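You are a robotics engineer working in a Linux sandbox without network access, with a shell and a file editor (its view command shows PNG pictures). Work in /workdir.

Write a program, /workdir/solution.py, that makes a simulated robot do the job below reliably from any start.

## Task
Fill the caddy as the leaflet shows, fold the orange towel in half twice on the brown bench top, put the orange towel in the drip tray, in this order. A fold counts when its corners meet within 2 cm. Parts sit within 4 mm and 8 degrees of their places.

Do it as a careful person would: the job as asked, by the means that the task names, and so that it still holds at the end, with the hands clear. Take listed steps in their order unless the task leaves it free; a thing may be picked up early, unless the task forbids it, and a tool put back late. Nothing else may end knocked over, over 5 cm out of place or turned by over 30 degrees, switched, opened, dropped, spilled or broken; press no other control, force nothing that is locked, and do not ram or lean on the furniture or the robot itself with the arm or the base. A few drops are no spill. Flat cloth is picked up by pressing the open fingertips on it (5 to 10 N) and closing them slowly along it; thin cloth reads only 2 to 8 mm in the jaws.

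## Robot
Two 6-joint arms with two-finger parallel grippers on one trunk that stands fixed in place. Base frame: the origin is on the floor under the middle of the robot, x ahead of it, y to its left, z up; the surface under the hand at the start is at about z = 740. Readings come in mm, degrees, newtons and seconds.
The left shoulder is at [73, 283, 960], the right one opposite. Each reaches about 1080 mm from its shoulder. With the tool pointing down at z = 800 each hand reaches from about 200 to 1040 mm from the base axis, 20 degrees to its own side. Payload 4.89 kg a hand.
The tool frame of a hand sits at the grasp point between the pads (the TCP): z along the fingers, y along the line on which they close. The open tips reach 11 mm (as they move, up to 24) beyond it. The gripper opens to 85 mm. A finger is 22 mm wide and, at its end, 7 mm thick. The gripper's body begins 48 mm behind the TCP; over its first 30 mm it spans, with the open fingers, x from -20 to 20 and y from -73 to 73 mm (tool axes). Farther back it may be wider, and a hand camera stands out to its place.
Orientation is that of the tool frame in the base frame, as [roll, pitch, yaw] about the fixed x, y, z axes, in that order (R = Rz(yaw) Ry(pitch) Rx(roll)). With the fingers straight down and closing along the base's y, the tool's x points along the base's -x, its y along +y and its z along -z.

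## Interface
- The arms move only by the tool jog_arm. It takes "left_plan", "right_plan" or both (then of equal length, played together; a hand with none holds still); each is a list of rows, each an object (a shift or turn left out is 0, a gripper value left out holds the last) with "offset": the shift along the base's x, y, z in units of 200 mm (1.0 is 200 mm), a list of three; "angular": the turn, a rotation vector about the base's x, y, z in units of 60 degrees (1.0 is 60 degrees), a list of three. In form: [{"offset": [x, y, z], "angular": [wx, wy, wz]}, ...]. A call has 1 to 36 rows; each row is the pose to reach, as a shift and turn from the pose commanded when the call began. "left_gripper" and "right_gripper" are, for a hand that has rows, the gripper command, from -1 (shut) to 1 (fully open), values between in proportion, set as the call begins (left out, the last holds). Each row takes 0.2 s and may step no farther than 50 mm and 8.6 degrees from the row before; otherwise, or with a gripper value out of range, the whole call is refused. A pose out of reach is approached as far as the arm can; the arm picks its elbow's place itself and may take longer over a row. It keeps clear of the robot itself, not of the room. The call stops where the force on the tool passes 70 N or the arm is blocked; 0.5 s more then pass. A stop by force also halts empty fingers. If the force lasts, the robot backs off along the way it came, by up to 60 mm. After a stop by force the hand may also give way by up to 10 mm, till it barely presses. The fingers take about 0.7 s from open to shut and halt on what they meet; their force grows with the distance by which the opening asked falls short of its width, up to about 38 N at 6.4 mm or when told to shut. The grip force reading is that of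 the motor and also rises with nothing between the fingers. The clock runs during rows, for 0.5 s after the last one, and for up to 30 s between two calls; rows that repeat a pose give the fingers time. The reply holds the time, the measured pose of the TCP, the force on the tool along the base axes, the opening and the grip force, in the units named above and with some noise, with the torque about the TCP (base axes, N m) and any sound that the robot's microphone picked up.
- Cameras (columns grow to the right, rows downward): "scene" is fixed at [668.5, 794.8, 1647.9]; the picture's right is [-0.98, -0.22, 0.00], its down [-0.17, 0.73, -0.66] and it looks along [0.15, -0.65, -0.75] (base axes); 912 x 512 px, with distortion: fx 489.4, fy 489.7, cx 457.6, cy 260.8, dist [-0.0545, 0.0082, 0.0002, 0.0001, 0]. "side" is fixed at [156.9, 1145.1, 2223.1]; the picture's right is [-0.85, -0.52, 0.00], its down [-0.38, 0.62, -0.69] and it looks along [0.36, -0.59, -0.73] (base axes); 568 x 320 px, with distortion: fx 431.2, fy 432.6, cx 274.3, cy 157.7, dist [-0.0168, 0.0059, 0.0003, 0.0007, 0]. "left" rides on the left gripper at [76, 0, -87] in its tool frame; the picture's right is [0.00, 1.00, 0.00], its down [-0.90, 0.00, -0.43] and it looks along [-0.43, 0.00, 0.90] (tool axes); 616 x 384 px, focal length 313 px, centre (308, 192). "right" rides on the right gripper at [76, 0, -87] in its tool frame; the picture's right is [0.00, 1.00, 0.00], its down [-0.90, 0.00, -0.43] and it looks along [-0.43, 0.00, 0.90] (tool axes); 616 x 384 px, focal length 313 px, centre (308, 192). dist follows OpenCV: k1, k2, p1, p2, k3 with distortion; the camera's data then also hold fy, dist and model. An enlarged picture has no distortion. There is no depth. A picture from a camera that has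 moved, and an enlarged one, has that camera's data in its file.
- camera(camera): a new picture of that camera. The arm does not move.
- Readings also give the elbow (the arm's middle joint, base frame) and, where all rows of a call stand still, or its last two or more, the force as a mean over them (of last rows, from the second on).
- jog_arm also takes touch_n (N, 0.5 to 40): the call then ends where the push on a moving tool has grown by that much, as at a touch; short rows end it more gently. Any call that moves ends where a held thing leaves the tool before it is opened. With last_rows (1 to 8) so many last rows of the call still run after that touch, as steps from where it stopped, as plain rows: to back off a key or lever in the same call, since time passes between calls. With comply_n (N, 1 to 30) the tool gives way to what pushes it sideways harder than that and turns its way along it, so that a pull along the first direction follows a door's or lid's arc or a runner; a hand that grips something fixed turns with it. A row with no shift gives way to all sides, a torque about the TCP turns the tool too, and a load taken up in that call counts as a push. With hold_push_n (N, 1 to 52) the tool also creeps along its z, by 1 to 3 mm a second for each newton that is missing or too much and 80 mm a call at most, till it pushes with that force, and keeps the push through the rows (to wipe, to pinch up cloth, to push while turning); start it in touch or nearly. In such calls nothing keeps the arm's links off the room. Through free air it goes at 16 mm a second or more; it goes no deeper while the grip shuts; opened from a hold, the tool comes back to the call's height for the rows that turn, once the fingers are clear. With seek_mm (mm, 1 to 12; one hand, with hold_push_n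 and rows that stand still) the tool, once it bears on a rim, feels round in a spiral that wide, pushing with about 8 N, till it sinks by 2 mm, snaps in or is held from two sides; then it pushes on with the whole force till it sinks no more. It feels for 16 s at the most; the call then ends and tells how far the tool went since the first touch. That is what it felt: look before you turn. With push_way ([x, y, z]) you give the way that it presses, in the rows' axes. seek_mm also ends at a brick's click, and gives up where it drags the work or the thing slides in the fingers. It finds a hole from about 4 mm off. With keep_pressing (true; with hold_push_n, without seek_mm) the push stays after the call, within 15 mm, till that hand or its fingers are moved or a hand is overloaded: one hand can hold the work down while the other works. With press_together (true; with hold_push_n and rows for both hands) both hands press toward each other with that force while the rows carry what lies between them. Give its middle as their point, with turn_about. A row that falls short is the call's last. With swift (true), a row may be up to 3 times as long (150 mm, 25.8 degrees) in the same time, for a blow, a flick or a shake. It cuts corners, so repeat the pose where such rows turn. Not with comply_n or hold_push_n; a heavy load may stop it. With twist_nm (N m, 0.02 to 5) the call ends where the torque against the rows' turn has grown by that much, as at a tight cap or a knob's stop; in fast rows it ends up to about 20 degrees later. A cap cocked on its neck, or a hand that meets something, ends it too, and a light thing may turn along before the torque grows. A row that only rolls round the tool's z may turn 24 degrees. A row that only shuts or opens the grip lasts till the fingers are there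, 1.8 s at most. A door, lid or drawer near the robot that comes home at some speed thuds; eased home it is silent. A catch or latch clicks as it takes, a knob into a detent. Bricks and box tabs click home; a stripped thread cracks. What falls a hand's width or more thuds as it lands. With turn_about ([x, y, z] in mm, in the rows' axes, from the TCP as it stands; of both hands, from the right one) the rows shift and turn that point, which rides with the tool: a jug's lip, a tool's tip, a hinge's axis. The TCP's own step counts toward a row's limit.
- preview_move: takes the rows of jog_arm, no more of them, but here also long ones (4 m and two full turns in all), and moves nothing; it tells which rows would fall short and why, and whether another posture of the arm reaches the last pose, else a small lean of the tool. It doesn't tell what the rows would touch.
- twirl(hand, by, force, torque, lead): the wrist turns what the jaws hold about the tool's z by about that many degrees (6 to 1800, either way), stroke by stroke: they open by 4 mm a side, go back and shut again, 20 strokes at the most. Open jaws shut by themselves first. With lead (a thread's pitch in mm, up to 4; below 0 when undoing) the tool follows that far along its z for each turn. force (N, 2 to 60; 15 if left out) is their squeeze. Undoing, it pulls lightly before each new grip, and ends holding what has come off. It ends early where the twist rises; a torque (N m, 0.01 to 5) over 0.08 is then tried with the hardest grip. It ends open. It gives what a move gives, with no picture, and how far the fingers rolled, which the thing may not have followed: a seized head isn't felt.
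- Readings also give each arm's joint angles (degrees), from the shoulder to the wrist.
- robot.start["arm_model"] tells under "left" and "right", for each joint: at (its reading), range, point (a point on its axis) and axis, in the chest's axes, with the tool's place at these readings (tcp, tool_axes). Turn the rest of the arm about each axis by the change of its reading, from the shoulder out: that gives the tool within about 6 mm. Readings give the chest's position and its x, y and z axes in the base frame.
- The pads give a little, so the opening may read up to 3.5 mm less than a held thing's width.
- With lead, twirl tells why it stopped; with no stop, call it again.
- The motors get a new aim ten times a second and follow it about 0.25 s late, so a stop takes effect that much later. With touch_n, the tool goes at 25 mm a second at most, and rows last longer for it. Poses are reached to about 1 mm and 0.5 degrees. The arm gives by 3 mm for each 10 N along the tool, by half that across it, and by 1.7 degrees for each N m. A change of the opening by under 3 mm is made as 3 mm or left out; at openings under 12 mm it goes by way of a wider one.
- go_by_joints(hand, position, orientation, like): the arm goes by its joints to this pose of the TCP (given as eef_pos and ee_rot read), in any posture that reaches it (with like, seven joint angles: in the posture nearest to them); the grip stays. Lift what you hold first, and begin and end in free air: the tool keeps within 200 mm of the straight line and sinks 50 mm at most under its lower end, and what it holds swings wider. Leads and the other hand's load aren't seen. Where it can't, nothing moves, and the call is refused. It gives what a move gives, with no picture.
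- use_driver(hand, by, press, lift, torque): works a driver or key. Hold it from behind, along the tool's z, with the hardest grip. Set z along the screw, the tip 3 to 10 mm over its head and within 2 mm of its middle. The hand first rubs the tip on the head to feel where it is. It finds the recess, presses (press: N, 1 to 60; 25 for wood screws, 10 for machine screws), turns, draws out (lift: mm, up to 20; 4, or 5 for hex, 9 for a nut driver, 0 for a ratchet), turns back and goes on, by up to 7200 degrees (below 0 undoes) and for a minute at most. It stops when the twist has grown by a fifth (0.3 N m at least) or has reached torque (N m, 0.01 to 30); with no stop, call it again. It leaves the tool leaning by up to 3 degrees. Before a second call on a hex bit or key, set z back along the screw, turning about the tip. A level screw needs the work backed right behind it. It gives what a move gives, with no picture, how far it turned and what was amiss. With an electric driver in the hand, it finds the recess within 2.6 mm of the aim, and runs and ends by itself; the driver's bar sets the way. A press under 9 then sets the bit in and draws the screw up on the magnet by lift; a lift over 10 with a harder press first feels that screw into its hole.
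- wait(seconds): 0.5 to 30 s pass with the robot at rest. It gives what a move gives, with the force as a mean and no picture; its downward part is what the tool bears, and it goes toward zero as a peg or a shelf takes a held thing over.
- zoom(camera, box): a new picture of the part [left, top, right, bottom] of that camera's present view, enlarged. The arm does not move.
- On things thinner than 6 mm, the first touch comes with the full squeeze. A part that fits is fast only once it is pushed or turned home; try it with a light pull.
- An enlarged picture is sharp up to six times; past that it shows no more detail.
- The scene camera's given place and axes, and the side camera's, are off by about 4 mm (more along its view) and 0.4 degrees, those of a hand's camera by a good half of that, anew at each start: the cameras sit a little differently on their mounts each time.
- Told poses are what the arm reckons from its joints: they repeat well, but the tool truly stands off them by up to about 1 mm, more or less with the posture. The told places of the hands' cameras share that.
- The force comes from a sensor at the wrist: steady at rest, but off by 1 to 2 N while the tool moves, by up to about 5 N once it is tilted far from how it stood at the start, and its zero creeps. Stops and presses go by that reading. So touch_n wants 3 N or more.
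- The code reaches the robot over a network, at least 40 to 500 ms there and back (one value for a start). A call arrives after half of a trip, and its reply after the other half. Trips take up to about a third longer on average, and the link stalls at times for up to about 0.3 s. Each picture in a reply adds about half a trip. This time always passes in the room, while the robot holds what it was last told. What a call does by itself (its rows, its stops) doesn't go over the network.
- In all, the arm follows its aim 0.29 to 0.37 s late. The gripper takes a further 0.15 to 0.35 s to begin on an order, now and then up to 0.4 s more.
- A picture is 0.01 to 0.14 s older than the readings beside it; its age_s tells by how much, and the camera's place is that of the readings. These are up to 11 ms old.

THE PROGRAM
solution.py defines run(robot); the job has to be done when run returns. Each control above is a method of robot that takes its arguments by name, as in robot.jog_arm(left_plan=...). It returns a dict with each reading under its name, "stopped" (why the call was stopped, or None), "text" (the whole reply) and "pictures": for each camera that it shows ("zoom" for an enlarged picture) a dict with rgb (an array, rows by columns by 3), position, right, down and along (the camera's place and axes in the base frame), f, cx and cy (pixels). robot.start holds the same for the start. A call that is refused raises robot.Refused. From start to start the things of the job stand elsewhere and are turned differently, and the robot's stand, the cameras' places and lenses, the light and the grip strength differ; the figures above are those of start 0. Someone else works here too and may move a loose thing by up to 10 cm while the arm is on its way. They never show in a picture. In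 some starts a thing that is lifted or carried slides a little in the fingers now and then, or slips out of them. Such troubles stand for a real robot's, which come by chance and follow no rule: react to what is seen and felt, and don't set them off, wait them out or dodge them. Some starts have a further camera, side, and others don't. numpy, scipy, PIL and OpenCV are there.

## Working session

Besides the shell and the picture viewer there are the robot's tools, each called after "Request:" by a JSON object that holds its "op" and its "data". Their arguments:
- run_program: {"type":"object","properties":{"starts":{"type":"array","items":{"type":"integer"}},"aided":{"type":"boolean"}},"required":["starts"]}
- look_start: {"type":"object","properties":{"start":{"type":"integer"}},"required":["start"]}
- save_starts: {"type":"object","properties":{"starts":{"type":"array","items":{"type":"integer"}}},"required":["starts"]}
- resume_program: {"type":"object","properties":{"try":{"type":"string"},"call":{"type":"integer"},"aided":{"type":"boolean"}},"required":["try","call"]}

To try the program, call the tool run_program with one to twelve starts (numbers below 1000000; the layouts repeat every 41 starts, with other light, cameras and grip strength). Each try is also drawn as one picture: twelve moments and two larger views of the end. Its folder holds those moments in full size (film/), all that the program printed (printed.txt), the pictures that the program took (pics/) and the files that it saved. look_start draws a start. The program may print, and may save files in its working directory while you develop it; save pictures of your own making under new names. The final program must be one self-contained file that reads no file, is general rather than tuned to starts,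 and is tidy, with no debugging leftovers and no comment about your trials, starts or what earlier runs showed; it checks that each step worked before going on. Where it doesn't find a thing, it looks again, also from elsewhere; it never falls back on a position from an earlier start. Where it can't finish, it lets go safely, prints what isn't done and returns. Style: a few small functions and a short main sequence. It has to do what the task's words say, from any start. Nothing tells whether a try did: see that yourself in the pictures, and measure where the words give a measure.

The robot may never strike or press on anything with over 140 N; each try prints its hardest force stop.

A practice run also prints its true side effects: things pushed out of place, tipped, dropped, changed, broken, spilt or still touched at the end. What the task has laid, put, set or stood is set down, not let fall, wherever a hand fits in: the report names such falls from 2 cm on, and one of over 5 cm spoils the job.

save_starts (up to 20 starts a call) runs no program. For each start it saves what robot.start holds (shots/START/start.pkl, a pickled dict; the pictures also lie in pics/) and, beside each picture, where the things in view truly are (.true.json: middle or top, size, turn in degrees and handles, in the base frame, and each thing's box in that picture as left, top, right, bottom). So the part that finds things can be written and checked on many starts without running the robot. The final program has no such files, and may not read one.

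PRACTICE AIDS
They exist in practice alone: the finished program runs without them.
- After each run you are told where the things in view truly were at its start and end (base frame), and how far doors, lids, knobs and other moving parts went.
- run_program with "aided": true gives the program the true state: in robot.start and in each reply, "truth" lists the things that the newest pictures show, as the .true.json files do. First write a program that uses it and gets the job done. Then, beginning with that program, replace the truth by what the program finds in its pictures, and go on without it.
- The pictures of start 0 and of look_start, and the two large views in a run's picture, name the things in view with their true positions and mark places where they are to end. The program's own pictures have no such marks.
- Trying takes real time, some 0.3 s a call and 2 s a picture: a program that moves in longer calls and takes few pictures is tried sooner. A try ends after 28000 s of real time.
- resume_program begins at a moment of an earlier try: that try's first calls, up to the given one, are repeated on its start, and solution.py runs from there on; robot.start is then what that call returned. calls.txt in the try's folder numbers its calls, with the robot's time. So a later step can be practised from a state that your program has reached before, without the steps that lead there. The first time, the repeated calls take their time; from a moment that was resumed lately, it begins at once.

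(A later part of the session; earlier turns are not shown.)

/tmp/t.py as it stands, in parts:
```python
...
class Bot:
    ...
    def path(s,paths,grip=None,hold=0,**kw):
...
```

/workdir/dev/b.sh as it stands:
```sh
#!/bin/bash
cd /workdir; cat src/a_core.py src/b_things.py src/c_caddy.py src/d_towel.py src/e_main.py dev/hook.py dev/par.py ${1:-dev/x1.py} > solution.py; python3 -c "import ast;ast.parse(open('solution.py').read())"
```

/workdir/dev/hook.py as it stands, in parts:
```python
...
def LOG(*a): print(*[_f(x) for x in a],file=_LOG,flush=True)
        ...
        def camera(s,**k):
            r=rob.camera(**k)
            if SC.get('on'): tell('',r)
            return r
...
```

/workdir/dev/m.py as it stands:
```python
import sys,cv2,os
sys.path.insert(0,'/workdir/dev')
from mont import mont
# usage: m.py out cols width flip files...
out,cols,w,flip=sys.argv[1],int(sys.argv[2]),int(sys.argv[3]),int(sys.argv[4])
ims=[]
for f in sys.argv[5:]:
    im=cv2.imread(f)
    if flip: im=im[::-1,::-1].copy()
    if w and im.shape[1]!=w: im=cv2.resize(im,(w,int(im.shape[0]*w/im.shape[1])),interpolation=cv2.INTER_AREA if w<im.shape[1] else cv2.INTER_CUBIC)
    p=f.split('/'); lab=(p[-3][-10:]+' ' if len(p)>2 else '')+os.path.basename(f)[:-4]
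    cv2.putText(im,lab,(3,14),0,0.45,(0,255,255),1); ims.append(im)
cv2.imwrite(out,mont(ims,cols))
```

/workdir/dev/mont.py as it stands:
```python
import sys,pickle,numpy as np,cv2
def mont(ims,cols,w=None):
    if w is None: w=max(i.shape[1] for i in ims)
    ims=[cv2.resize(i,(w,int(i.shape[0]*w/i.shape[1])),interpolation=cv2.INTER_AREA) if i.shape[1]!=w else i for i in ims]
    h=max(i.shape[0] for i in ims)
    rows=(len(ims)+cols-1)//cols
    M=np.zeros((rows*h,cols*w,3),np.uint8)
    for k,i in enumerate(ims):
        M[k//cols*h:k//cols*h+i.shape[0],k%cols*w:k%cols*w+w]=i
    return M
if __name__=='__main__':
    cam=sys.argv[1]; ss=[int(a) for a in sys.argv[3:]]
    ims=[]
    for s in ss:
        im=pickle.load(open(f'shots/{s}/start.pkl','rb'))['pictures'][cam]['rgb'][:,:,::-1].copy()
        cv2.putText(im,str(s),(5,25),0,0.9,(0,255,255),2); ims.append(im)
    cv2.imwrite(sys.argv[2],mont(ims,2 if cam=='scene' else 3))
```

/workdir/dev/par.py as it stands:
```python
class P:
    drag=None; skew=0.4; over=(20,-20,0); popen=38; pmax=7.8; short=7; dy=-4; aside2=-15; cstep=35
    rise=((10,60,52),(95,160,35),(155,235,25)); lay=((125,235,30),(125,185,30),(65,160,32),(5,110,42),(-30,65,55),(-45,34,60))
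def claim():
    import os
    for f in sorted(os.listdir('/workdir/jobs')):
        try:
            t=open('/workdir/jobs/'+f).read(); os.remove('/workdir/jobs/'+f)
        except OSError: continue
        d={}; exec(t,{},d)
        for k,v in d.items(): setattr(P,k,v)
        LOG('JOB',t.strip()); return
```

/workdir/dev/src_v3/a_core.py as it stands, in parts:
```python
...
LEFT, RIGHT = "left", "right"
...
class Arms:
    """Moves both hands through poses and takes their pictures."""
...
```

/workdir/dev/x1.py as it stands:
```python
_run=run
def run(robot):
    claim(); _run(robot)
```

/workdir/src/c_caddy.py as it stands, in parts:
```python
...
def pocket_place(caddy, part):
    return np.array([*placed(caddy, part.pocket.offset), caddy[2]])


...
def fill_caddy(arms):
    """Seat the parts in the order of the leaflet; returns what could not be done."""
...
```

Request:
{"op": "run_program", "data": {"starts": [328,330,332,335,339,342], "aided": true}}

```text
start 328: the program ran to its end; ended at 1278 s after 617 calls; force stops 0; side effects: none; picture: runs/120_start328/film.png
truly, at the start (base frame, mm): mains filter middle [948.0, 212.0, 767.0], turned -92.0 degrees; grease tub middle [856.0, 494.0, 759.0], turned -75.0 degrees; blanking cap middle [892.0, 255.0, 750.0], turned -63.0 degrees; door catch middle [957.0, 272.0, 754.0], turned -80.0 degrees; sealed bearing middle [873.0, 339.0, 747.0], turned -87.0 degrees; thermostat middle [926.0, 515.0, 755.0], turned -87.0 degrees; tape reel middle [983.0, 448.0, 748.0], turned -86.0 degrees; motor brush middle [933.0, 344.0, 754.0], turned -79.0 degrees; orange towel middle [805.0, -15.0, 744.0], its own corners [[671.0, -225.0, 743.0], [944.0, -225.0, 743.0], [953.0, 192.0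, 743.0], [657.0, 194.0, 744.0]], 99% lying open; brown bench top top [960.0, 0.0, 740.0], turned -90.0 degrees; drip top [861.0, -369.0, 744.0], turned -89.0 degrees; spares caddy middle [710.0, 370.0, 748.0], turned -90.0 degrees; drip tray middle [861.0, -369.0, 752.0], turned -89.0 degrees
truly, at the end (base frame, mm): mains filter middle [758.0, 466.0, 777.0], turned -90.0 degrees; grease tub middle [758.0, 402.0, 768.0], turned -89.0 degrees; blanking cap middle [757.0, 336.0, 760.0], turned -59.0 degrees; door catch middle [758.0, 271.0, 764.0], turned -90.0 degrees; sealed bearing middle [680.0, 499.0, 763.0], turned -90.0 degrees; thermostat middle [673.0, 461.0, 764.0], turned 147.0 degrees; tape reel middle [679.0, 337.0, 758.0], turned -90.0 degrees; motor brush middle [679.0, 273.0, 764.0], turned -90.0 degrees; orange towel middle [805.0, -15.0, 744.0], its own corners [[671.0, -225.0, 743.0], [944.0, -225.0, 743.0], [953.0, 192.0, 743.0], [657.0, 194.0, 744.0]], 99% lying open; brown bench top top [960.0, 0.0, 740.0], turned -90.0 degrees; drip top [861.0, -369.0, 744.0], turned -89.0 degrees; spares caddy middle [710.0, 369.0, 748.0], turned -90.0 degrees; drip tray middle [861.0, -369.0, 752.0], turned -89.0 degrees
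['the thermostat was not found standing anywhere', 'the sealed bearing is not seen to sit in its pocket']

start 330: the program ran to its end; ended at 1763 s after 702 calls; force stops 0; side effects: none; picture: runs/120_start330/film.png
truly, at the start (base frame, mm): mains filter middle [871.0, 218.0, 767.0], turned -57.0 degrees; grease tub middle [856.0, 482.0, 759.0], turned -77.0 degrees; blanking cap middle [942.0, 262.0, 750.0], turned -57.0 degrees; door catch middle [1003.0, 261.0, 754.0], turned -66.0 degrees; sealed bearing middle [852.0, 337.0, 747.0], turned -75.0 degrees; thermostat middle [1011.0, 439.0, 755.0], turned -83.0 degrees; tape reel middle [931.0, 340.0, 748.0], turned -81.0 degrees; motor brush middle [896.0, 409.0, 754.0], turned -99.0 degrees; orange towel middle [805.0, -15.0, 744.0], its own corners [[671.0, -225.0, 743.0], [944.0, -225.0, 743.0], [953.0, 192.0, 743.0], [657.0, 194.0, 744.0]], 99% lying open; brown bench top top [960.0, 0.0, 740.0], turned -90.0 degrees; drip top [850.0, -425.0, 744.0], turned -69.0 degrees; spares caddy middle [710.0, 370.0, 748.0], turned -90.0 degrees; drip tray middle [850.0, -425.0, 752.0], turned -69.0 degrees
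truly, at the end (base frame, mm): mains filter middle [759.0, 469.0, 777.0], turned -88.0 degrees; grease tub middle [760.0, 403.0, 768.0], turned -89.0 degrees; blanking cap middle [760.0, 338.0, 760.0], turned -55.0 degrees; door catch middle [788.0, 263.0, 770.0], turned -87.0 degrees; sealed bearing middle [681.0, 468.0, 757.0], turned -74.0 degrees; thermostat middle [682.0, 403.0, 765.0], turned -89.0 degrees; tape reel middle [683.0, 337.0, 758.0], turned -87.0 degrees; motor brush middle [684.0, 212.0, 757.0], turned -93.0 degrees; orange towel middle [805.0, -15.0, 744.0], its own corners [[671.0, -225.0, 743.0], [944.0, -225.0, 743.0], [953.0, 192.0, 743.0], [657.0, 194.0, 743.0]], 99% lying open; brown bench top top [960.0, 0.0, 740.0], turned -90.0 degrees; drip top [850.0, -425.0, 744.0], turned -69.0 degrees; spares caddy middle [713.0, 370.0, 748.0], turned -89.0 degrees; drip tray middle [850.0, -425.0, 752.0], turned -69.0 degrees
['the door catch is not seen to sit in its pocket', 'the motor brush is not seen to sit in its pocket']

start 332: the program ran to its end; ended at 1581 s after 713 calls; force stops 0; side effects: none; picture: runs/120_start332/film.png
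truly, at the start (base frame, mm): mains filter middle [936.0, 238.0, 767.0], turned -91.0 degrees; grease tub middle [864.0, 482.0, 759.0], turned -101.0 degrees; blanking cap middle [866.0, 253.0, 750.0], turned -61.0 degrees; door catch middle [966.0, 295.0, 754.0], turned -83.0 degrees; sealed bearing middle [841.0, 338.0, 747.0], turned -80.0 degrees; thermostat middle [924.0, 496.0, 755.0], turned -91.0 degrees; tape reel middle [945.0, 386.0, 748.0], turned -63.0 degrees; motor brush middle [873.0, 420.0, 754.0], turned -85.0 degrees; orange towel middle [805.0, -15.0, 744.0], its own corners [[671.0, -225.0, 743.0], [944.0, -225.0, 743.0], [953.0, 192.0, 743.0], [657.0, 194.0, 744.0]], 99% lying open; brown bench top top [960.0, 0.0, 740.0], turned -90.0 degrees; drip top [890.0, -401.0, 744.0], turned -64.0 degrees; spares caddy middle [710.0, 370.0, 748.0], turned -90.0 degrees; drip tray middle [890.0, -401.0, 752.0], turned -64.0 degrees
truly, at the end (base frame, mm): mains filter middle [854.0, 444.0, 752.0], turned -54.0 degrees; grease tub middle [758.0, 402.0, 768.0], turned -89.0 degrees; blanking cap middle [758.0, 337.0, 760.0], turned -57.0 degrees; door catch middle [804.0, 277.0, 754.0], turned -89.0 degrees; sealed bearing middle [679.0, 468.0, 757.0], turned -88.0 degrees; thermostat middle [680.0, 402.0, 765.0], turned -90.0 degrees; tape reel middle [681.0, 337.0, 758.0], turned -60.0 degrees; motor brush middle [680.0, 273.0, 764.0], turned -90.0 degrees; orange towel middle [805.0, -15.0, 744.0], its own corners [[671.0, -225.0, 743.0], [944.0, -225.0, 743.0], [953.0, 192.0, 743.0], [657.0, 194.0, 744.0]], 99% lying open; brown bench top top [960.0, 0.0, 740.0], turned -90.0 degrees; drip top [890.0, -401.0, 744.0], turned -64.0 degrees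; spares caddy middle [711.0, 369.0, 748.0], turned -90.0 degrees; drip tray middle [890.0, -401.0, 752.0], turned -64.0 degrees
['the mains filter was not found standing anywhere', 'the door catch is not seen to sit in its pocket']

start 335: the program ran to its end; ended at 2062 s after 688 calls; force stops 0; side effects: none; picture: runs/120_start335/film.png
truly, at the start (base frame, mm): mains filter middle [905.0, 233.0, 767.0], turned -71.0 degrees; grease tub middle [854.0, 529.0, 759.0], turned -89.0 degrees; blanking cap middle [845.0, 227.0, 750.0], turned -70.0 degrees; door catch middle [953.0, 292.0, 754.0], turned -86.0 degrees; sealed bearing middle [847.0, 354.0, 747.0], turned -82.0 degrees; thermostat middle [998.0, 525.0, 755.0], turned -108.0 degrees; tape reel middle [930.0, 427.0, 748.0], turned -77.0 degrees; motor brush middle [854.0, 428.0, 754.0], turned -88.0 degrees; orange towel middle [805.0, -15.0, 744.0], its own corners [[671.0, -225.0, 743.0], [944.0, -225.0, 743.0], [953.0, 192.0, 743.0], [657.0, 194.0, 744.0]], 99% lying open; brown bench top top [960.0, 0.0, 740.0], turned -90.0 degrees; drip top [836.0, -435.0, 744.0], turned -82.0 degrees; spares caddy middle [710.0, 370.0, 748.0], turned -90.0 degrees
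truly, at the end (base frame, mm): mains filter middle [757.0, 470.0, 777.0], turned -91.0 degrees; grease tub middle [875.0, 564.0, 760.0], turned 110.0 degrees; blanking cap middle [756.0, 340.0, 760.0], turned -79.0 degrees; door catch middle [757.0, 275.0, 764.0], turned -90.0 degrees; sealed bearing middle [677.0, 532.0, 747.0], turned -78.0 degrees; thermostat middle [678.0, 405.0, 765.0], turned -90.0 degrees; tape reel middle [678.0, 340.0, 758.0], turned -57.0 degrees; motor brush middle [889.0, 463.0, 754.0], turned -105.0 degrees; orange towel middle [805.0, -15.0, 744.0], its own corners [[671.0, -225.0, 743.0], [944.0, -225.0, 743.0], [953.0, 192.0, 743.0], [657.0, 194.0, 744.0]], 99% lying open; brown bench top top [960.0, 0.0, 740.0], turned -90.0 degrees; drip top [836.0, -435.0, 744.0], turned -82.0 degrees; spares caddy middle [709.0, 372.0, 748.0], turned -90.0 degrees; drip tray middle [836.0, -435.0, 752.0], turned -82.0 degrees
['the grease tub is not seen to sit in its pocket', 'the sealed bearing is not seen to sit in its pocket', 'the motor brush is not seen to sit in its pocket']

start 339: the program ran to its end; ended at 1071 s after 511 calls; force stops 0; side effects: none; picture: runs/120_start339/film.png
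truly, at the start (base frame, mm): mains filter middle [926.0, 250.0, 767.0], turned -71.0 degrees; grease tub middle [873.0, 541.0, 759.0], turned -91.0 degrees; blanking cap middle [852.0, 268.0, 750.0], turned -107.0 degrees; door catch middle [996.0, 236.0, 754.0], turned -105.0 degrees; sealed bearing middle [837.0, 348.0, 747.0], turned -96.0 degrees; thermostat middle [930.0, 487.0, 755.0], turned -86.0 degrees; tape reel middle [984.0, 371.0, 748.0], turned -74.0 degrees; motor brush middle [873.0, 468.0, 754.0], turned -57.0 degrees; orange towel middle [805.0, -15.0, 744.0], its own corners [[671.0, -225.0, 743.0], [944.0, -225.0, 743.0], [953.0, 192.0, 743.0], [657.0, 194.0, 744.0]], 99% lying open; brown bench top top [960.0, 0.0, 740.0], turned -90.0 degrees; drip top [857.0, -420.0, 744.0], turned -76.0 degrees; spares caddy middle [710.0, 370.0, 748.0], turned -90.0 degrees
truly, at the end (base frame, mm): mains filter middle [757.0, 468.0, 777.0], turned -90.0 degrees; grease tub middle [758.0, 402.0, 768.0], turned -89.0 degrees; blanking cap middle [757.0, 336.0, 760.0], turned -104.0 degrees; door catch middle [757.0, 272.0, 764.0], turned -90.0 degrees; sealed bearing middle [679.0, 531.0, 747.0], turned -99.0 degrees; thermostat middle [679.0, 403.0, 765.0], turned -88.0 degrees; tape reel middle [680.0, 337.0, 758.0], turned -68.0 degrees; motor brush middle [680.0, 273.0, 764.0], turned -90.0 degrees; orange towel middle [805.0, -15.0, 744.0], its own corners [[671.0, -225.0, 743.0], [944.0, -225.0, 743.0], [953.0, 192.0, 743.0], [657.0, 194.0, 744.0]], 99% lying open; brown bench top top [960.0, 0.0, 740.0], turned -90.0 degrees; drip top [857.0, -420.0, 744.0], turned -76.0 degrees; spares caddy middle [710.0, 370.0, 748.0], turned -90.0 degrees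; drip tray middle [857.0, -420.0, 752.0], turned -76.0 degrees
['the sealed bearing is not seen to sit in its pocket']

start 342: the program ran to its end; ended at 1894 s after 848 calls; force stops 0; side effects: none; picture: runs/120_start342/film.png
truly, at the start (base frame, mm): mains filter middle [890.0, 215.0, 767.0], turned -82.0 degrees; grease tub middle [844.0, 528.0, 759.0], turned -60.0 degrees; blanking cap middle [839.0, 258.0, 750.0], turned -81.0 degrees; door catch middle [953.0, 302.0, 754.0], turned -105.0 degrees; sealed bearing middle [858.0, 339.0, 747.0], turned -76.0 degrees; thermostat middle [952.0, 507.0, 755.0], turned -103.0 degrees; tape reel middle [953.0, 375.0, 748.0], turned -84.0 degrees; motor brush middle [866.0, 419.0, 754.0], turned -95.0 degrees; orange towel middle [805.0, -15.0, 744.0], its own corners [[671.0, -225.0, 743.0], [944.0, -225.0, 743.0], [953.0, 192.0, 743.0], [657.0, 194.0, 744.0]], 99% lying open; brown bench top top [960.0, 0.0, 740.0], turned -90.0 degrees; drip top [767.0, -427.0, 744.0], turned -96.0 degrees; spares caddy middle [710.0, 370.0, 748.0], turned -90.0 degrees; drip tray middle [767.0, -427.0, 752.0], turned -96.0 degrees
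truly, at the end (base frame, mm): mains filter middle [758.0, 468.0, 777.0], turned -89.0 degrees; grease tub middle [757.0, 403.0, 768.0], turned -89.0 degrees; blanking cap middle [758.0, 337.0, 765.0], turned -88.0 degrees; door catch middle [759.0, 273.0, 764.0], turned -90.0 degrees; sealed bearing middle [681.0, 469.0, 757.0], turned -75.0 degrees; thermostat middle [681.0, 403.0, 765.0], turned -92.0 degrees; tape reel middle [681.0, 338.0, 758.0], turned -86.0 degrees; motor brush middle [681.0, 212.0, 757.0], turned -92.0 degrees; orange towel middle [805.0, -15.0, 744.0], its own corners [[671.0, -225.0, 743.0], [944.0, -225.0, 743.0], [953.0, 192.0, 743.0], [657.0, 194.0, 743.0]], 99% lying open; brown bench top top [960.0, 0.0, 740.0], turned -90.0 degrees; drip top [767.0, -427.0, 744.0], turned -96.0 degrees; spares caddy middle [710.0, 370.0, 748.0], turned -90.0 degrees; drip tray middle [767.0, -427.0, 752.0], turned -96.0 degrees
['the motor brush is not seen to sit in its pocket']
```

```bash
cd /workdir; cat > dev/sl.py <<'F'
import sys,glob
for d in sorted(glob.glob('/workdir/runs/'+sys.argv[1]+'_*')):
    L=open(d+'/log.txt').read().split('\n'); S={}
    for l in L:
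        if l.startswith('STATE'): w=l.split(); S.setdefault(w[1],[]).append(' '.join(w[2:]))
    print(d[-3:])
    for k,v in S.items():
        if len(v)>2 or v[-1].split()[1]=='0': print('   ',k,' | '.join(x[3:] for x in v), v[0][:2])
F
python3 dev/sl.py 120
```

```text
328
    cap 0 [-0.20 -1.1] T0 | 0 [132 -82] T0 | 1 [-1.8 -0.60] T0 m0
    tub 0 [25 12.2] T0 | 0 [98 92] T0 | 0 [98 91] T0 | 0 [97 90] T0 | 1 [0.30 0.70] T0 m1
    thermostat 0 [201 130] T0 | 0 [0.70 148] T0 | 0 [-14.5 215] T0 | 0 [0.80 0.20] T0 | 0 [-4.8 87] T80 m0
    bearing 0 [0.30 32] T0 | 0 [1.0 32] T0 | 0 [0.90 33] T0 | 0 [1.2 33] T0 | 0 [-0.00 33] T0 | 0 [1.1 33] T0 | 0 [0.20 33] T0 m1
    brush 0 [-0.00 1.3] T0 | 0 [252 72] T0 | 1 [-0.70 2.1] T0 m0
    reel 0 [29 -4.2] T0 | 0 [304 111] T0 | 1 [-0.40 1.4] T0 m1
330
    tub 0 [-0.40 1.1] T0 | 0 [98 80] T0 | 1 [-0.20 1.0] T0 m0
    filter 0 [30 -13.1] T0 | 0 [114 -248] T0 | 0 [113 -248] T0 | 1 [0.20 0.90] T0 m1
    thermostat 0 [-0.00 66] T0 | 0 [334 38] T0 | 1 [0.80 1.2] T0 m2
    bearing 0 [0.30 0.70] T0 | 0 [110 73] T0 | 0 [40 94] T0 | 1 [-0.70 1.1] T0 m0
    catch 0 [31 -1.2] T0 | 0 [31 -1.0] T0 | 0 [27 -10.9] T0 | 0 [27 -10.5] T0 | 0 [27 -10.7] T0 | 0 [26 -10.7] T0 | 0 [26 -9.6] T0 m1
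    brush 0 [0.80 -60] T8 | 0 [-0.20 -60] T8 | 0 [0.50 -60] T8 | 0 [0.30 -60] T8 | 0 [0.10 -59] T8 | 0 [0.60 -60] T8 | 0 [0.30 -59] T8 m2
    reel 0 [1.2 0.70] T0 | 0 [194 5.5] T0 | 1 [0.50 0.50] T0 m0
332
    cap 0 [-0.60 -0.10] T0 | 0 [107 -84] T0 | 0 [68 -47] T0 | 1 [-1.0 -0.10] T0 m0
    tub 0 [24 17.8] T0 | 0 [106 80] T0 | 1 [-0.80 0.20] T0 m1
    filter 0 [89 0.80] T90 m2
    thermostat 0 [0.80 0.90] T0 | 0 [244 94] T0 | 1 [0.40 1.2] T0 m0
    bearing 0 [2.8 27] T0 | 0 [163 -129] T0 | 1 [0.30 1.4] T0 m1
    catch 0 [58 6.5] T0 | 0 [-0.60 2.6] T7 | 0 [58 11.1] T0 | 0 [57 9.9] T0 | 0 [56 9.8] T0 | 0 [54 9.4] T0 | 0 [51 9.7] T0 m2
    brush 0 [0.60 0.60] T0 | 0 [194 146] T0 | 1 [-0.10 1.3] T0 m0
    reel 0 [31 -5.7] T0 | 0 [268 50] T0 | 1 [1.6 0.60] T0 m1
335
    cap 0 [27 -12.7] T0 | 0 [88 -111] T0 | 1 [-1.5 -0.40] T0 m1
    tub 0 [63 49] T87 | 0 [-1.7 -1.6] T87 | 0 [-3.6 1.1] T87 | 0 [-2.7 -0.80] T87 | 0 [93 3.1] T87 | 0 [54 18.6] T153 | 0 [94 -4.6] T87 m2
    filter 0 [-0.80 0.10] T0 | 0 [148 -237] T0 | 1 [0.40 -0.10] T0 m0
    thermostat 0 [-0.90 31] T0 | 0 [319 121] T0 | 1 [-0.10 0.70] T0 m1
    bearing 0 [-1.3 62] T0 | 0 [-1.3 62] T0 | 0 [-1.7 63] T0 | 0 [-1.8 62] T0 | 0 [-1.2 63] T0 | 0 [-1.9 62] T0 | 0 [-1.9 62] T0 m2
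    catch 0 [-1.4 -0.00] T0 | 0 [195 18.6] T0 | 0 [116 63] T0 | 1 [-0.60 0.10] T0 m0
    brush 0 [213 163] T0 | 0 [213 163] T0 | 0 [213 164] T0 | 0 [213 163] T0 | 0 [213 163] T0 | 0 [212 163] T0 | 0 [213 164] T0 m1
    reel 0 [56 0.10] T24 | 0 [252 94] T0 | 1 [-0.90 0.40] T0 m2
339
    cap 0 [150 11.0] T0 | 0 [17.5 25] T0 | 0 [150 11.0] T0 | 1 [-1.2 -0.00] T0 m1
    tub 0 [25 59] T0 | 0 [115 139] T0 | 1 [0.20 -0.50] T0 m2
    filter 0 [0.60 0.40] T0 | 0 [170 -218] T0 | 1 [0.20 0.30] T0 m0
    thermostat 0 [1.1 33] T0 | 0 [251 86] T0 | 1 [-0.70 0.60] T0 m1
    bearing 0 [-0.00 64] T0 | 0 [-0.00 64] T0 | 0 [0.20 64] T0 | 0 [0.10 64] T0 | 0 [0.80 64] T0 | 0 [0.60 64] T0 | 0 [0.20 64] T0 m2
    catch 0 [0.70 0.40] T0 | 0 [237 -37] T0 | 1 [-2.5 -0.00] T0 m0
    brush 0 [-0.50 -31] T0 | 0 [193 196] T0 | 1 [-0.40 1.0] T0 m1
    reel 0 [57 -12.0] T22 | 0 [300 40] T0 | 1 [0.50 0.10] T0 m2
342
    tub 0 [-2.2 -0.40] T0 | 0 [85 126] T0 | 1 [-2.5 0.10] T0 m0
    filter 0 [27 -13.3] T0 | 0 [130 -253] T0 | 0 [131 -252] T0 | 0 [133 -252] T0 | 1 [-1.0 -0.00] T0 m1
    thermostat 0 [-1.6 61] T0 | 0 [274 104] T0 | 1 [-0.60 -0.40] T0 m2
    bearing 0 [1.9 -0.40] T0 | 0 [178 -125] T0 | 1 [-0.00 0.90] T0 m0
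    catch 0 [30 3.5] T0 | 0 [194 28] T0 | 0 [194 29] T0 | 0 [195 28] T0 | 0 [195 27] T0 | 1 [-0.70 -0.70] T0 m1
    brush 0 [0.20 -61] T8 | 0 [-0.00 -62] T8 | 0 [0.90 -61] T8 | 0 [0.20 -62] T8 | 0 [-0.10 -62] T8 | 0 [0.50 -62] T8 | 0 [-0.10 -62] T8 m2
    reel 0 [0.50 -0.60] T5 | 0 [273 38] T0 | 1 [0.10 -0.30] T0 m0
```

```bash
cd /workdir && sh() { echo "=== $1 $2"; awk -v n="===== $2" 'index($0,n)==1{c++} c>=2&&c<=3&&(index($0,"=====")!=1||index($0,n)==1)' runs/120_start$1/log.txt | head -${3:-16} | cut -c1-170; }; sh 328 "sealed bearing"; sh 330 "door catch"; sh 330 "motor brush"; sh 339 "sealed bearing"; sh 335 "motor brush"; sh 342 "door catch" 24; grep -n -A40 "===== door catch" runs/120_start332/log.txt | sed -n '30,62p' | cut -c1-150
```

```text
=== 328 sealed bearing
===== sealed bearing 809
parts ring@678,497 atch@957,272 rush@933,344 reel@982,448
grasp [-0.19 0 47 63 7.0]
inspect [680 497 0.19] [1.7 -0.40 0.00]
  touch [681 497 794]
! take the fingers did not close on the sealed bearing
STATE bearing m1 0 [1.0 32] T0
caddy [709 368 0.29]
===== sealed bearing 838
parts ring@679,498 atch@957,272 rush@933,343 reel@982,448
grasp [-0.29 0 47 63 7.0]
inspect [681 497 0.29] [2.0 -0.70 0.00]
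  touch [681 497 793]
! take the fingers did not close on the sealed bearing
STATE bearing m1 0 [0.90 33] T0
caddy [709 368 0.48]
=== 330 door catch
===== door catch 801
parts atch@789,266 rush@896,408 reel@930,339
grasp [-90 0 26 42 10.0]
inspect [788 261 3.2] [-1.0 -4.6 1.6]
  touch [788 261 774]
grip 26
pick True
  touch [758 272 779]
felt -5.1
  touch [758 271 779]
felt -5.1
  touch [758 273 779]
felt -4.7
  touch [760 271 779]
felt -4.9
  touch [756 273 779]
=== 330 motor brush
===== motor brush 1131
parts rush@895,560 reel@930,339
grasp [-90 0 16 32 7.5]
inspect [906 528 13.5] [11.3 -32 0.48]
grasp [-90 0 16 32 7.5]
inspect None None
! take the motor brush is not where it was seen
STATE brush m2 0 [-0.20 -60] T8
caddy [711 370 0.86]
===== motor brush 1222
parts rush@894,560 reel@930,339
grasp [-90 0 16 32 7.5]
inspect [903 540 44] [8.8 -21 25]
grasp [-90 0 16 32 7.5]
inspect [923 528 31] [20 -12.0 -12.9]
grasp [-90 0 16 32 7.5]
=== 339 sealed bearing
===== sealed bearing 514
parts ring@676,531 atch@997,236 rush@872,468 reel@983,372
grasp [-30 0 47 63 7.0]
inspect [678 531 0.29] [2.2 -0.50 0.00]
  touch [678 531 774]
! take the fingers did not close on the sealed bearing
STATE bearing m2 0 [-0.00 64] T0
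caddy [709 369 0.57]
===== sealed bearing 550
parts ring@676,531 atch@997,236 rush@871,467 reel@984,372
grasp [-31 0 47 63 7.0]
inspect [678 530 0.57] [2.3 -0.80 0.00]
  touch [678 530 774]
! take the fingers did not close on the sealed bearing
STATE bearing m2 0 [0.20 64] T0
caddy [709 370 0.29]
=== 335 motor brush
===== motor brush 1552
parts rush@891,353 reel@930,428
grasp [-90 0 16 32 7.5]
inspect None None
! take the motor brush is not where it was seen
STATE brush m1 0 [213 163] T0
caddy [708 372 0.29]
===== motor brush 1624
parts rush@889,351 reel@930,428
grasp [-90 0 16 32 7.5]
inspect None None
! take the motor brush is not where it was seen
STATE brush m1 0 [213 164] T0
caddy [708 372 0.19]
=== 342 door catch
===== door catch 892
parts atch@790,277 rush@866,420 reel@955,376
grasp [90 0 26 42 10.0]
inspect [789 277 -2.4] [-0.50 0.20 -1.1]
  touch [789 277 790]
grip 26
pick True
  touch [953 303 774]
felt 0.16
stowed False
STATE catch m1 0 [194 28] T0
caddy [710 371 0.00]
===== door catch 935
parts atch@954,303 rush@866,420 reel@954,376
grasp [90 0 26 42 10.0]
inspect [953 303 -14.5] [-1.0 0.20 0.00]
  touch [953 303 774]
grip 26
pick True
  touch [759 273 790]
felt 5.4
  touch [759 274 794]
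felt 9.6
  touch [758 272 789]
202-  touch [755 272 794]
203-felt 10.3
204-  touch [758 269 794]
205-felt 10.0
206-  touch [757 276 794]
207-felt 10.0
208-  touch [757 268 794]
209-felt 10.0
210-    # 810 stopped in row 2 (left hand): the held thing left the tool; the commanded pose is now the measured one
211-  touch [757 278 802]
212-felt 18.2
213-stowed False
214-STATE catch m2 0 [-0.60 2.6] T7
215-caddy [708 369 0.10]
216:===== door catch 819
217-parts atch@758,273 rush@874,416 reel@944,386
218-grasp [-90 0 26 42 10.0]
219-inspect [756 272 0.27] [-2.0 -1.0 0.27]
220-  touch [756 272 785]
221-grip 26
222-pick True
223-  touch [815 279 775]
224-felt 0.76
225-stowed False
226-STATE catch m2 0 [58 11.1] T0
227-caddy [708 369 0.19]
228:===== door catch 864
229-parts atch@814,282 rush@874,416 reel@944,386
230-grasp [-90 0 26 42 10.0]
231-inspect [814 283 3.2] [-0.50 0.40 0.27]
232-  touch [814 284 778]
233-grip 26
234-pick True
```

```bash
cd /workdir && python3 - <<'F'
import glob,re,os
tot=0;ns=0
for d in sorted(glob.glob('runs/*'),key=lambda d:int(d[5:8])):
    if not os.path.exists(d+'/log.txt') or int(d[5:8])==120: continue
    T=open(d+'/log.txt').read()
    if '=====' not in T or 'STATE' in T: continue
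    L=T.split('\n'); tot+=1; ev=[]; 
    for i,l in enumerate(L):
        if l.startswith('====='): name=l.split()[2]; ph='pre'
        if l.startswith('pick True'): ph='carry'
        if l.startswith('felt'): ph='tap'
        if 'left the tool' in l:
            nx=next((x for x in L[i:] if x.startswith('parts')),'parts ?').split()[1]
            ev.append(f'{name}:{ph}>{nx.split("@")[-1]}')
    n=T.count('=====')
    if n>8 or ev: ns+=1; print(d[5:],n,*ev, [l for l in open(d+'/printed.txt').read().split('\n') if 'Not done' in l or l.startswith("['")])
print(tot,ns)
F
```

```text
035_start0 10 []
035_start3 11 []Traceback (most recent call last):
  File "<stdin>", line 9, in <module>
IndexError: list index out of range
```

```bash
cd /workdir && grep -n "===== motor brush" runs/120_start335/log.txt | head -3; awk '$2>1548 && $2<1625' runs/120_start335/calls.txt | tr '\n' ';'; ls runs/120_start335/pics/*.png | wc -l; ls runs/120_start335/pics/*.png | tail -85 | xargs -n1 basename | tr '\n' ' '
```

```text
308:===== motor brush 1474
315:===== motor brush 1552
322:===== motor brush 1624
519 1549.5 s camera;520 1552.1 s jog_arm;521 1552.3 s camera;522 1557.3 s jog_arm;523 1557.5 s zoom;524 1567.2 s jog_arm;525 1567.3 s zoom;526 1576.3 s jog_arm;527 1576.5 s zoom;528 1583.5 s jog_arm;529 1583.7 s zoom;530 1593.1 s jog_arm;531 1593.2 s zoom;532 1602.2 s jog_arm;533 1602.4 s zoom;534 1612.6 s jog_arm;535 1612.8 s zoom;536 1615.2 s jog_arm;537 1615.3 s zoom;538 1621.9 s camera;539 1624.4 s jog_arm;540 1624.6 s camera;267
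560_zoom.png 562_zoom.png 564_zoom.png 566_zoom.png 568_zoom.png 570_zoom.png 572_zoom.png 573_left.png 575_left.png 577_zoom.png 580_zoom.png 582_zoom.png 584_zoom.png 586_zoom.png 588_zoom.png 590_zoom.png 592_zoom.png 593_left.png 595_left.png 597_zoom.png 599_zoom.png 601_zoom.png 604_zoom.png 606_zoom.png 608_zoom.png 610_zoom.png 612_zoom.png 613_left.png 615_left.png 617_zoom.png 619_zoom.png 621_zoom.png 623_zoom.png 625_zoom.png 627_zoom.png 630_zoom.png 632_zoom.png 633_left.png 635_left.png 637_zoom.png 639_zoom.png 641_zoom.png 643_zoom.png 645_zoom.png 647_zoom.png 649_zoom.png 651_zoom.png 652_left.png 654_left.png 656_zoom.png 659_zoom.png 661_zoom.png 663_zoom.png 665_zoom.png 667_zoom.png 669_zoom.png 671_zoom.png 672_left.png 674_left.png 676_zoom.png 678_zoom.png 680_zoom.png 682_zoom.png 684_zoom.png 687_zoom.png 689_zoom.png 691_zoom.png 692_left.png 695_left.png 697_zoom.png 699_zoom.png 701_zoom.png 709_left.png 711_left.png 713_zoom.png 715_zoom.png 717_zoom.png 726_left.png 728_left.png 730_zoom.png 732_zoom.png 734_zoom.png 745_zoom.png 746_left.png 748_left.png 
```

```bash
cd /workdir && cat > dev/ev.py <<'F'
import glob,re,os
os.chdir('/workdir')
tot=0;ns=0
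for d in sorted(glob.glob('runs/*'),key=lambda d:int(d[5:8])):
    if not os.path.exists(d+'/log.txt') or int(d[5:8]) in (120,) or int(d[5:8])<36: continue
    T=open(d+'/log.txt').read()
    if '=====' not in T or 'STATE' in T: continue
    L=T.split('\n'); tot+=1; ev=[]; name=ph='?'
    for i,l in enumerate(L):
        if l.startswith('====='): name=l.split()[2:3]; name=name[0] if name else '?'; ph='pre'
        if l.startswith('pick True'): ph='carry'
        if l.startswith('felt'): ph='tap'
        if 'left the tool' in l:
            nx=(next((x for x in L[i:] if x.startswith('parts')),'parts ?').split()+['?'])[1]
            ev.append(f'{name}:{ph}>{nx.split("@")[-1]}')
    n=T.count('=====')
    if n>8 or ev: ns+=1; print(d[5:],n,*ev, [l for l in open(d+'/printed.txt').read().split('\n') if 'Not done' in l or l.startswith("['")])
print(tot,ns)
F
python3 dev/ev.py; P=runs/120_start335/pics; python3 dev/m.py v/a.png 2 780 0 $P/577_zoom.png $P/580_zoom.png $P/584_zoom.png $P/586_zoom.png
```

```text
036_start1 9 []
036_start5 9 []
036_start2 9 brush:pre>? []
037_start2 10 tub:pre>? ?:pre>? []
037_start9 9 []
095_start16 13 reel:carry>850,259 ['Not done: the motor brush is not seen to sit in its pocket']
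20 6
```

View /workdir/v/a.png

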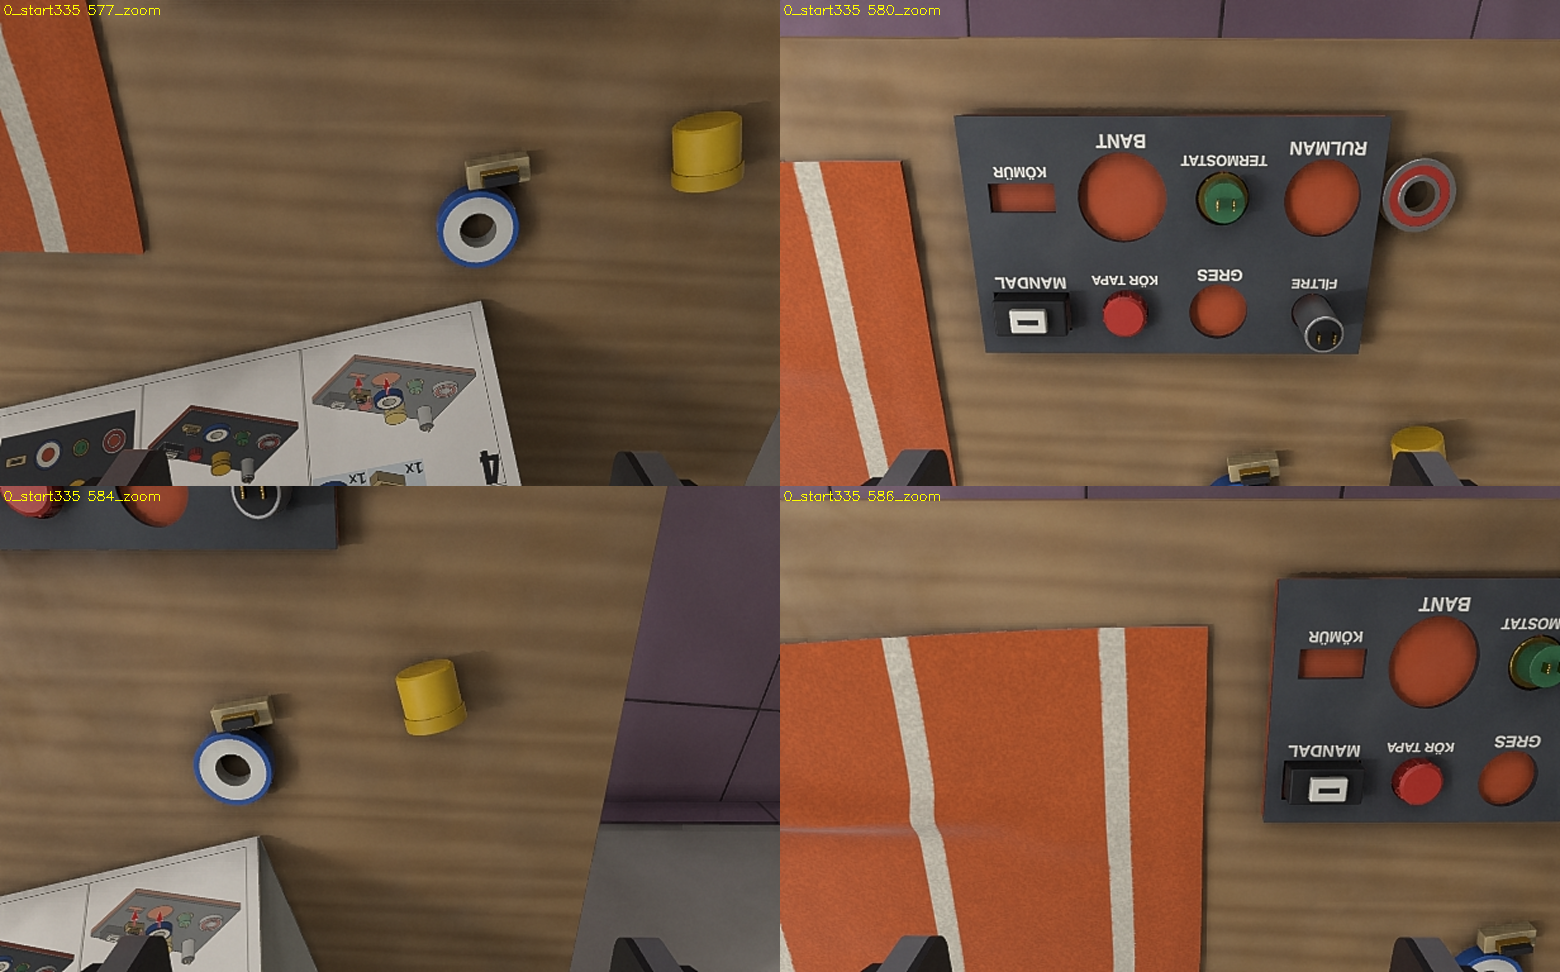

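```bash
cd /workdir && for d in runs/120_*; do echo $d $(grep -c "left the tool" $d/log.txt); grep -n "left the tool" $d/log.txt | cut -c1-40 | tr '\n' ';'; echo; done; grep -A75 "===== thermostat" runs/120_start328/log.txt | sed -n '1,75p' | cut -c1-110 | grep -v "^caddy\|touch"
```

```text
runs/120_start328 4
193:    # 510 stopped in row 6 (left han;204:    # 544 stopped in row 20 (left ha;238:    # 680 stopped in row 10 (left ha;310:    # 1016 stopped in row 10 (left h;
runs/120_start330 3
192:    # 659 stopped in row 15 (left ha;203:    # 706 stopped in row 15 (left ha;413:    # 1725 stopped in row 20 (left h;
runs/120_start332 1
210:    # 810 stopped in row 2 (left han;
runs/120_start335 1
132:    # 657 stopped in row 9 (left han;
runs/120_start339 0

runs/120_start342 0

===== thermostat 484
parts stat@924,514 ring@872,338 atch@958,271 rush@933,343 reel@982,448
grasp [-16.3 0 25 41 9.0]
inspect [926 514 3.3] [1.6 -0.50 -13.0]
grasp [-3.3 0 25 41 9.0]
inspect [926 514 3.3] [0.00 0.20 0.00]
grip 25
pick True
    # 510 stopped in row 6 (left hand): the held thing left the tool; the commanded pose is now the measured o
stowed False
STATE thermostat m0 0 [201 130] T0
===== thermostat 515
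parts stat@878,532 ring@872,339 atch@957,272 rush@933,344 reel@982,448
grasp [-15.0 0 25 41 9.0]
inspect [880 531 14.1] [2.0 -0.80 -0.95]
grip 25
pick True
    # 544 stopped in row 20 (left hand): the held thing left the tool; the commanded pose is now the measured 
stowed False
STATE thermostat m0 0 [0.70 148] T0
===== thermostat 549
parts stat@678,549 ring@872,338 atch@957,271 rush@933,343 reel@982,448
grasp [-2.0 0 25 41 9.0]
inspect [680 548 0.00] [1.8 -1.0 -2.0]
grip 0.00
! take the fingers did not close on the thermostat
STATE thermostat m0 0 [-14.5 215] T0
===== thermostat 593
parts stat@663,616 ring@872,339 atch@957,271 rush@933,343 reel@982,448
grasp [-77 0 25 41 9.0]
inspect [666 615 1.4] [2.3 -1.6 -76]
grasp [-1.4 0 25 41 9.0]
inspect [666 615 1.4] [0.00 0.10 0.00]
grip 25
pick True
felt 20
stowed False
STATE thermostat m0 0 [0.80 0.20] T0
===== thermostat 647
parts stat@680,400 ring@872,338 atch@957,271 rush@933,343 reel@982,448
grasp [2.9 0 25 41 9.0]
inspect [681 400 2.4] [0.50 -0.20 5.2]
grip 25
pick True
    # 680 stopped in row 10 (left hand): the held thing left the tool; the commanded pose is now the measured 
stowed False
STATE thermostat m0 0 [-4.8 87] T80
===== thermostat 685
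! find_parts the thermostat was not found standing anywhere
===== sealed bearing 771
parts ring@872,338 atch@957,271 rush@933,343 reel@982,448
grasp [45 0 47 63 7.0]
inspect [873 339 -0.14] [0.60 0.70 0.00]
grip 46
pick True
stowed False
STATE bearing m1 0 [0.30 32] T0
===== sealed bearing 809
parts ring@678,497 atch@957,272 rush@933,344 reel@982,448
grasp [-0.19 0 47 63 7.0]
inspect [680 497 0.19] [1.7 -0.40 0.00]
```

```bash
cd /workdir && cat > dev/x11.py <<'F'
_stow=stow
def stow(arms,part,caddy,spots):
    try: r=_stow(arms,part,caddy,spots)
    except Slip: r=False
    t=[t for t in arms.robot.camera(camera=LEFT)['truth'] if t['name']==part.name]
    if t: LOG('STATE',part.name.split()[-1],'m9',int(r),(t[0]['centre'][:2]-pocket_place(caddy,part)[:2]).round(1),'T%d'%t[0]['tilt'])
    return r
def run(robot):
    claim(); arms=Arms(robot); print(fill_caddy(arms))
F
dev/b.sh dev/x11.py; rm -f jobs/*
```

```text
(no output)
```

Request:
{"op": "run_program", "data": {"starts": [293,311,298,328], "aided": true}}

```text
start 293: the program ran to its end; ended at 721 s after 370 calls; force stops 0; side effects: none; picture: runs/121_start293/film.png
truly, at the start (base frame, mm): mains filter middle [953.0, 240.0, 767.0], turned -86.0 degrees; grease tub middle [858.0, 524.0, 759.0], turned -100.0 degrees; blanking cap middle [855.0, 265.0, 750.0], turned -56.0 degrees; door catch middle [961.0, 319.0, 754.0], turned -106.0 degrees; sealed bearing middle [844.0, 357.0, 747.0], turned -83.0 degrees; thermostat middle [937.0, 534.0, 755.0], turned -95.0 degrees; tape reel middle [919.0, 437.0, 748.0], turned -85.0 degrees; motor brush middle [897.0, 368.0, 754.0], turned -87.0 degrees; orange towel middle [805.0, -15.0, 744.0], its own corners [[671.0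, -225.0, 743.0], [944.0, -225.0, 743.0], [953.0, 192.0, 743.0], [657.0, 194.0, 744.0]], 99% lying open; brown bench top top [960.0, 0.0, 740.0], turned -90.0 degrees; drip top [768.0, -381.0, 744.0], turned -96.0 degrees; spares caddy middle [710.0, 370.0, 748.0], turned -90.0 degrees; drip tray middle [768.0, -381.0, 752.0], turned -96.0 degrees
truly, at the end (base frame, mm): mains filter middle [758.0, 468.0, 777.0], turned -90.0 degrees; grease tub middle [757.0, 403.0, 768.0], turned -90.0 degrees; blanking cap middle [757.0, 338.0, 760.0], turned -56.0 degrees; door catch middle [757.0, 272.0, 764.0], turned -90.0 degrees; sealed bearing middle [681.0, 467.0, 757.0], turned -89.0 degrees; thermostat middle [680.0, 403.0, 765.0], turned -90.0 degrees; tape reel middle [681.0, 337.0, 758.0], turned -90.0 degrees; motor brush middle [681.0, 272.0, 764.0], turned -90.0 degrees; orange towel middle [805.0, -15.0, 744.0], its own corners [[671.0, -225.0, 743.0], [944.0, -225.0, 743.0], [953.0, 192.0, 743.0], [657.0, 194.0, 744.0]], 99% lying open; brown bench top top [960.0, 0.0, 740.0], turned -90.0 degrees; drip top [768.0, -381.0, 744.0], turned -96.0 degrees; spares caddy middle [710.0, 370.0, 748.0], turned -90.0 degrees; drip tray middle [768.0, -381.0, 752.0], turned -96.0 degrees
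[]

start 311: the program ran to its end; ended at 569 s after 311 calls; force stops 0; side effects: none; picture: runs/121_start311/film.png
truly, at the start (base frame, mm): mains filter middle [961.0, 246.0, 767.0], turned -66.0 degrees; grease tub middle [862.0, 505.0, 759.0], turned -100.0 degrees; blanking cap middle [849.0, 258.0, 750.0], turned -113.0 degrees; door catch middle [911.0, 252.0, 754.0], turned -101.0 degrees; sealed bearing middle [838.0, 347.0, 747.0], turned -86.0 degrees; thermostat middle [940.0, 506.0, 755.0], turned -90.0 degrees; tape reel middle [927.0, 335.0, 748.0], turned -116.0 degrees; motor brush middle [831.0, 434.0, 754.0], turned -91.0 degrees; orange towel middle [805.0, -15.0, 744.0], its own corners [[671.0, -225.0, 743.0], [944.0, -225.0, 743.0], [953.0, 192.0, 743.0], [657.0, 194.0, 744.0]], 99% lying open; brown bench top top [960.0, 0.0, 740.0], turned -90.0 degrees; drip top [869.0, -403.0, 744.0], turned -106.0 degrees; spares caddy middle [710.0, 370.0, 748.0], turned -90.0 degrees; drip tray middle [869.0, -403.0, 752.0], turned -106.0 degrees
truly, at the end (base frame, mm): mains filter middle [757.0, 468.0, 777.0], turned -91.0 degrees; grease tub middle [757.0, 403.0, 768.0], turned -89.0 degrees; blanking cap middle [757.0, 338.0, 760.0], turned -114.0 degrees; door catch middle [757.0, 272.0, 764.0], turned -90.0 degrees; sealed bearing middle [681.0, 468.0, 757.0], turned -90.0 degrees; thermostat middle [679.0, 403.0, 765.0], turned -90.0 degrees; tape reel middle [681.0, 338.0, 758.0], turned -120.0 degrees; motor brush middle [679.0, 273.0, 764.0], turned -90.0 degrees; orange towel middle [805.0, -15.0, 744.0], its own corners [[671.0, -225.0, 743.0], [944.0, -225.0, 743.0], [953.0, 192.0, 743.0], [657.0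, 194.0, 744.0]], 99% lying open; brown bench top top [960.0, 0.0, 740.0], turned -90.0 degrees; drip top [869.0, -403.0, 744.0], turned -106.0 degrees; spares caddy middle [710.0, 370.0, 748.0], turned -90.0 degrees; drip tray middle [869.0, -403.0, 752.0], turned -106.0 degrees
[]

start 298: the program ran to its end; ended at 541 s after 267 calls; force stops 0; side effects: none; picture: runs/121_start298/film.png
truly, at the start (base frame, mm): mains filter middle [926.0, 250.0, 767.0], turned -71.0 degrees; grease tub middle [873.0, 541.0, 759.0], turned -91.0 degrees; blanking cap middle [852.0, 268.0, 750.0], turned -107.0 degrees; door catch middle [996.0, 236.0, 754.0], turned -105.0 degrees; sealed bearing middle [837.0, 348.0, 747.0], turned -96.0 degrees; thermostat middle [930.0, 487.0, 755.0], turned -86.0 degrees; tape reel middle [984.0, 371.0, 748.0], turned -74.0 degrees; motor brush middle [873.0, 468.0, 754.0], turned -57.0 degrees; orange towel middle [805.0, -15.0, 744.0], its own corners [[671.0, -225.0, 743.0], [944.0, -225.0, 743.0], [953.0, 192.0, 743.0], [657.0, 194.0, 744.0]], 99% lying open; brown bench top top [960.0, 0.0, 740.0], turned -90.0 degrees; drip top [857.0, -420.0, 744.0], turned -76.0 degrees; spares caddy middle [710.0, 370.0, 748.0], turned -90.0 degrees
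truly, at the end (base frame, mm): mains filter middle [758.0, 468.0, 777.0], turned -88.0 degrees; grease tub middle [759.0, 403.0, 768.0], turned -89.0 degrees; blanking cap middle [757.0, 338.0, 760.0], turned -106.0 degrees; door catch middle [758.0, 272.0, 764.0], turned -91.0 degrees; sealed bearing middle [679.0, 468.0, 757.0], turned -96.0 degrees; thermostat middle [680.0, 403.0, 765.0], turned -89.0 degrees; tape reel middle [680.0, 338.0, 758.0], turned -74.0 degrees; motor brush middle [680.0, 273.0, 764.0], turned -90.0 degrees; orange towel middle [805.0, -15.0, 744.0], its own corners [[671.0, -225.0, 743.0], [944.0, -225.0, 743.0], [953.0, 192.0, 743.0], [657.0, 194.0, 744.0]], 99% lying open; brown bench top top [960.0, 0.0, 740.0], turned -90.0 degrees; drip top [857.0, -420.0, 744.0], turned -76.0 degrees; spares caddy middle [710.0, 370.0, 748.0], turned -90.0 degrees
[]

start 328: the program ran to its end; ended at 397 s after 200 calls; force stops 0; side effects: none; picture: runs/121_start328/film.png
truly, at the start (base frame, mm): mains filter middle [948.0, 212.0, 767.0], turned -92.0 degrees; grease tub middle [856.0, 494.0, 759.0], turned -75.0 degrees; blanking cap middle [892.0, 255.0, 750.0], turned -63.0 degrees; door catch middle [957.0, 272.0, 754.0], turned -80.0 degrees; sealed bearing middle [873.0, 339.0, 747.0], turned -87.0 degrees; thermostat middle [926.0, 515.0, 755.0], turned -87.0 degrees; tape reel middle [983.0, 448.0, 748.0], turned -86.0 degrees; motor brush middle [933.0, 344.0, 754.0], turned -79.0 degrees; orange towel middle [805.0, -15.0, 744.0], its own corners [[671.0, -225.0, 743.0], [944.0, -225.0, 743.0], [953.0, 192.0, 743.0], [657.0, 194.0, 744.0]], 99% lying open; brown bench top top [960.0, 0.0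, 740.0], turned -90.0 degrees; drip top [861.0, -369.0, 744.0], turned -89.0 degrees; spares caddy middle [710.0, 370.0, 748.0], turned -90.0 degrees; drip tray middle [861.0, -369.0, 752.0], turned -89.0 degrees
truly, at the end (base frame, mm): mains filter middle [758.0, 467.0, 777.0], turned -90.0 degrees; grease tub middle [758.0, 402.0, 768.0], turned -90.0 degrees; blanking cap middle [758.0, 337.0, 760.0], turned -63.0 degrees; door catch middle [758.0, 273.0, 764.0], turned -90.0 degrees; sealed bearing middle [680.0, 467.0, 757.0], turned -88.0 degrees; thermostat middle [680.0, 402.0, 765.0], turned -90.0 degrees; tape reel middle [680.0, 338.0, 758.0], turned -86.0 degrees; motor brush middle [679.0, 273.0, 764.0], turned -90.0 degrees; orange towel middle [805.0, -15.0, 744.0], its own corners [[671.0, -225.0, 743.0], [944.0, -225.0, 743.0], [953.0, 192.0, 743.0], [657.0, 194.0, 744.0]], 99% lying open; brown bench top top [960.0, 0.0, 740.0], turned -90.0 degrees; drip top [861.0, -369.0, 744.0], turned -89.0 degrees; spares caddy middle [710.0, 370.0, 748.0], turned -90.0 degrees; drip tray middle [861.0, -369.0, 752.0], turned -89.0 degrees
[]
```

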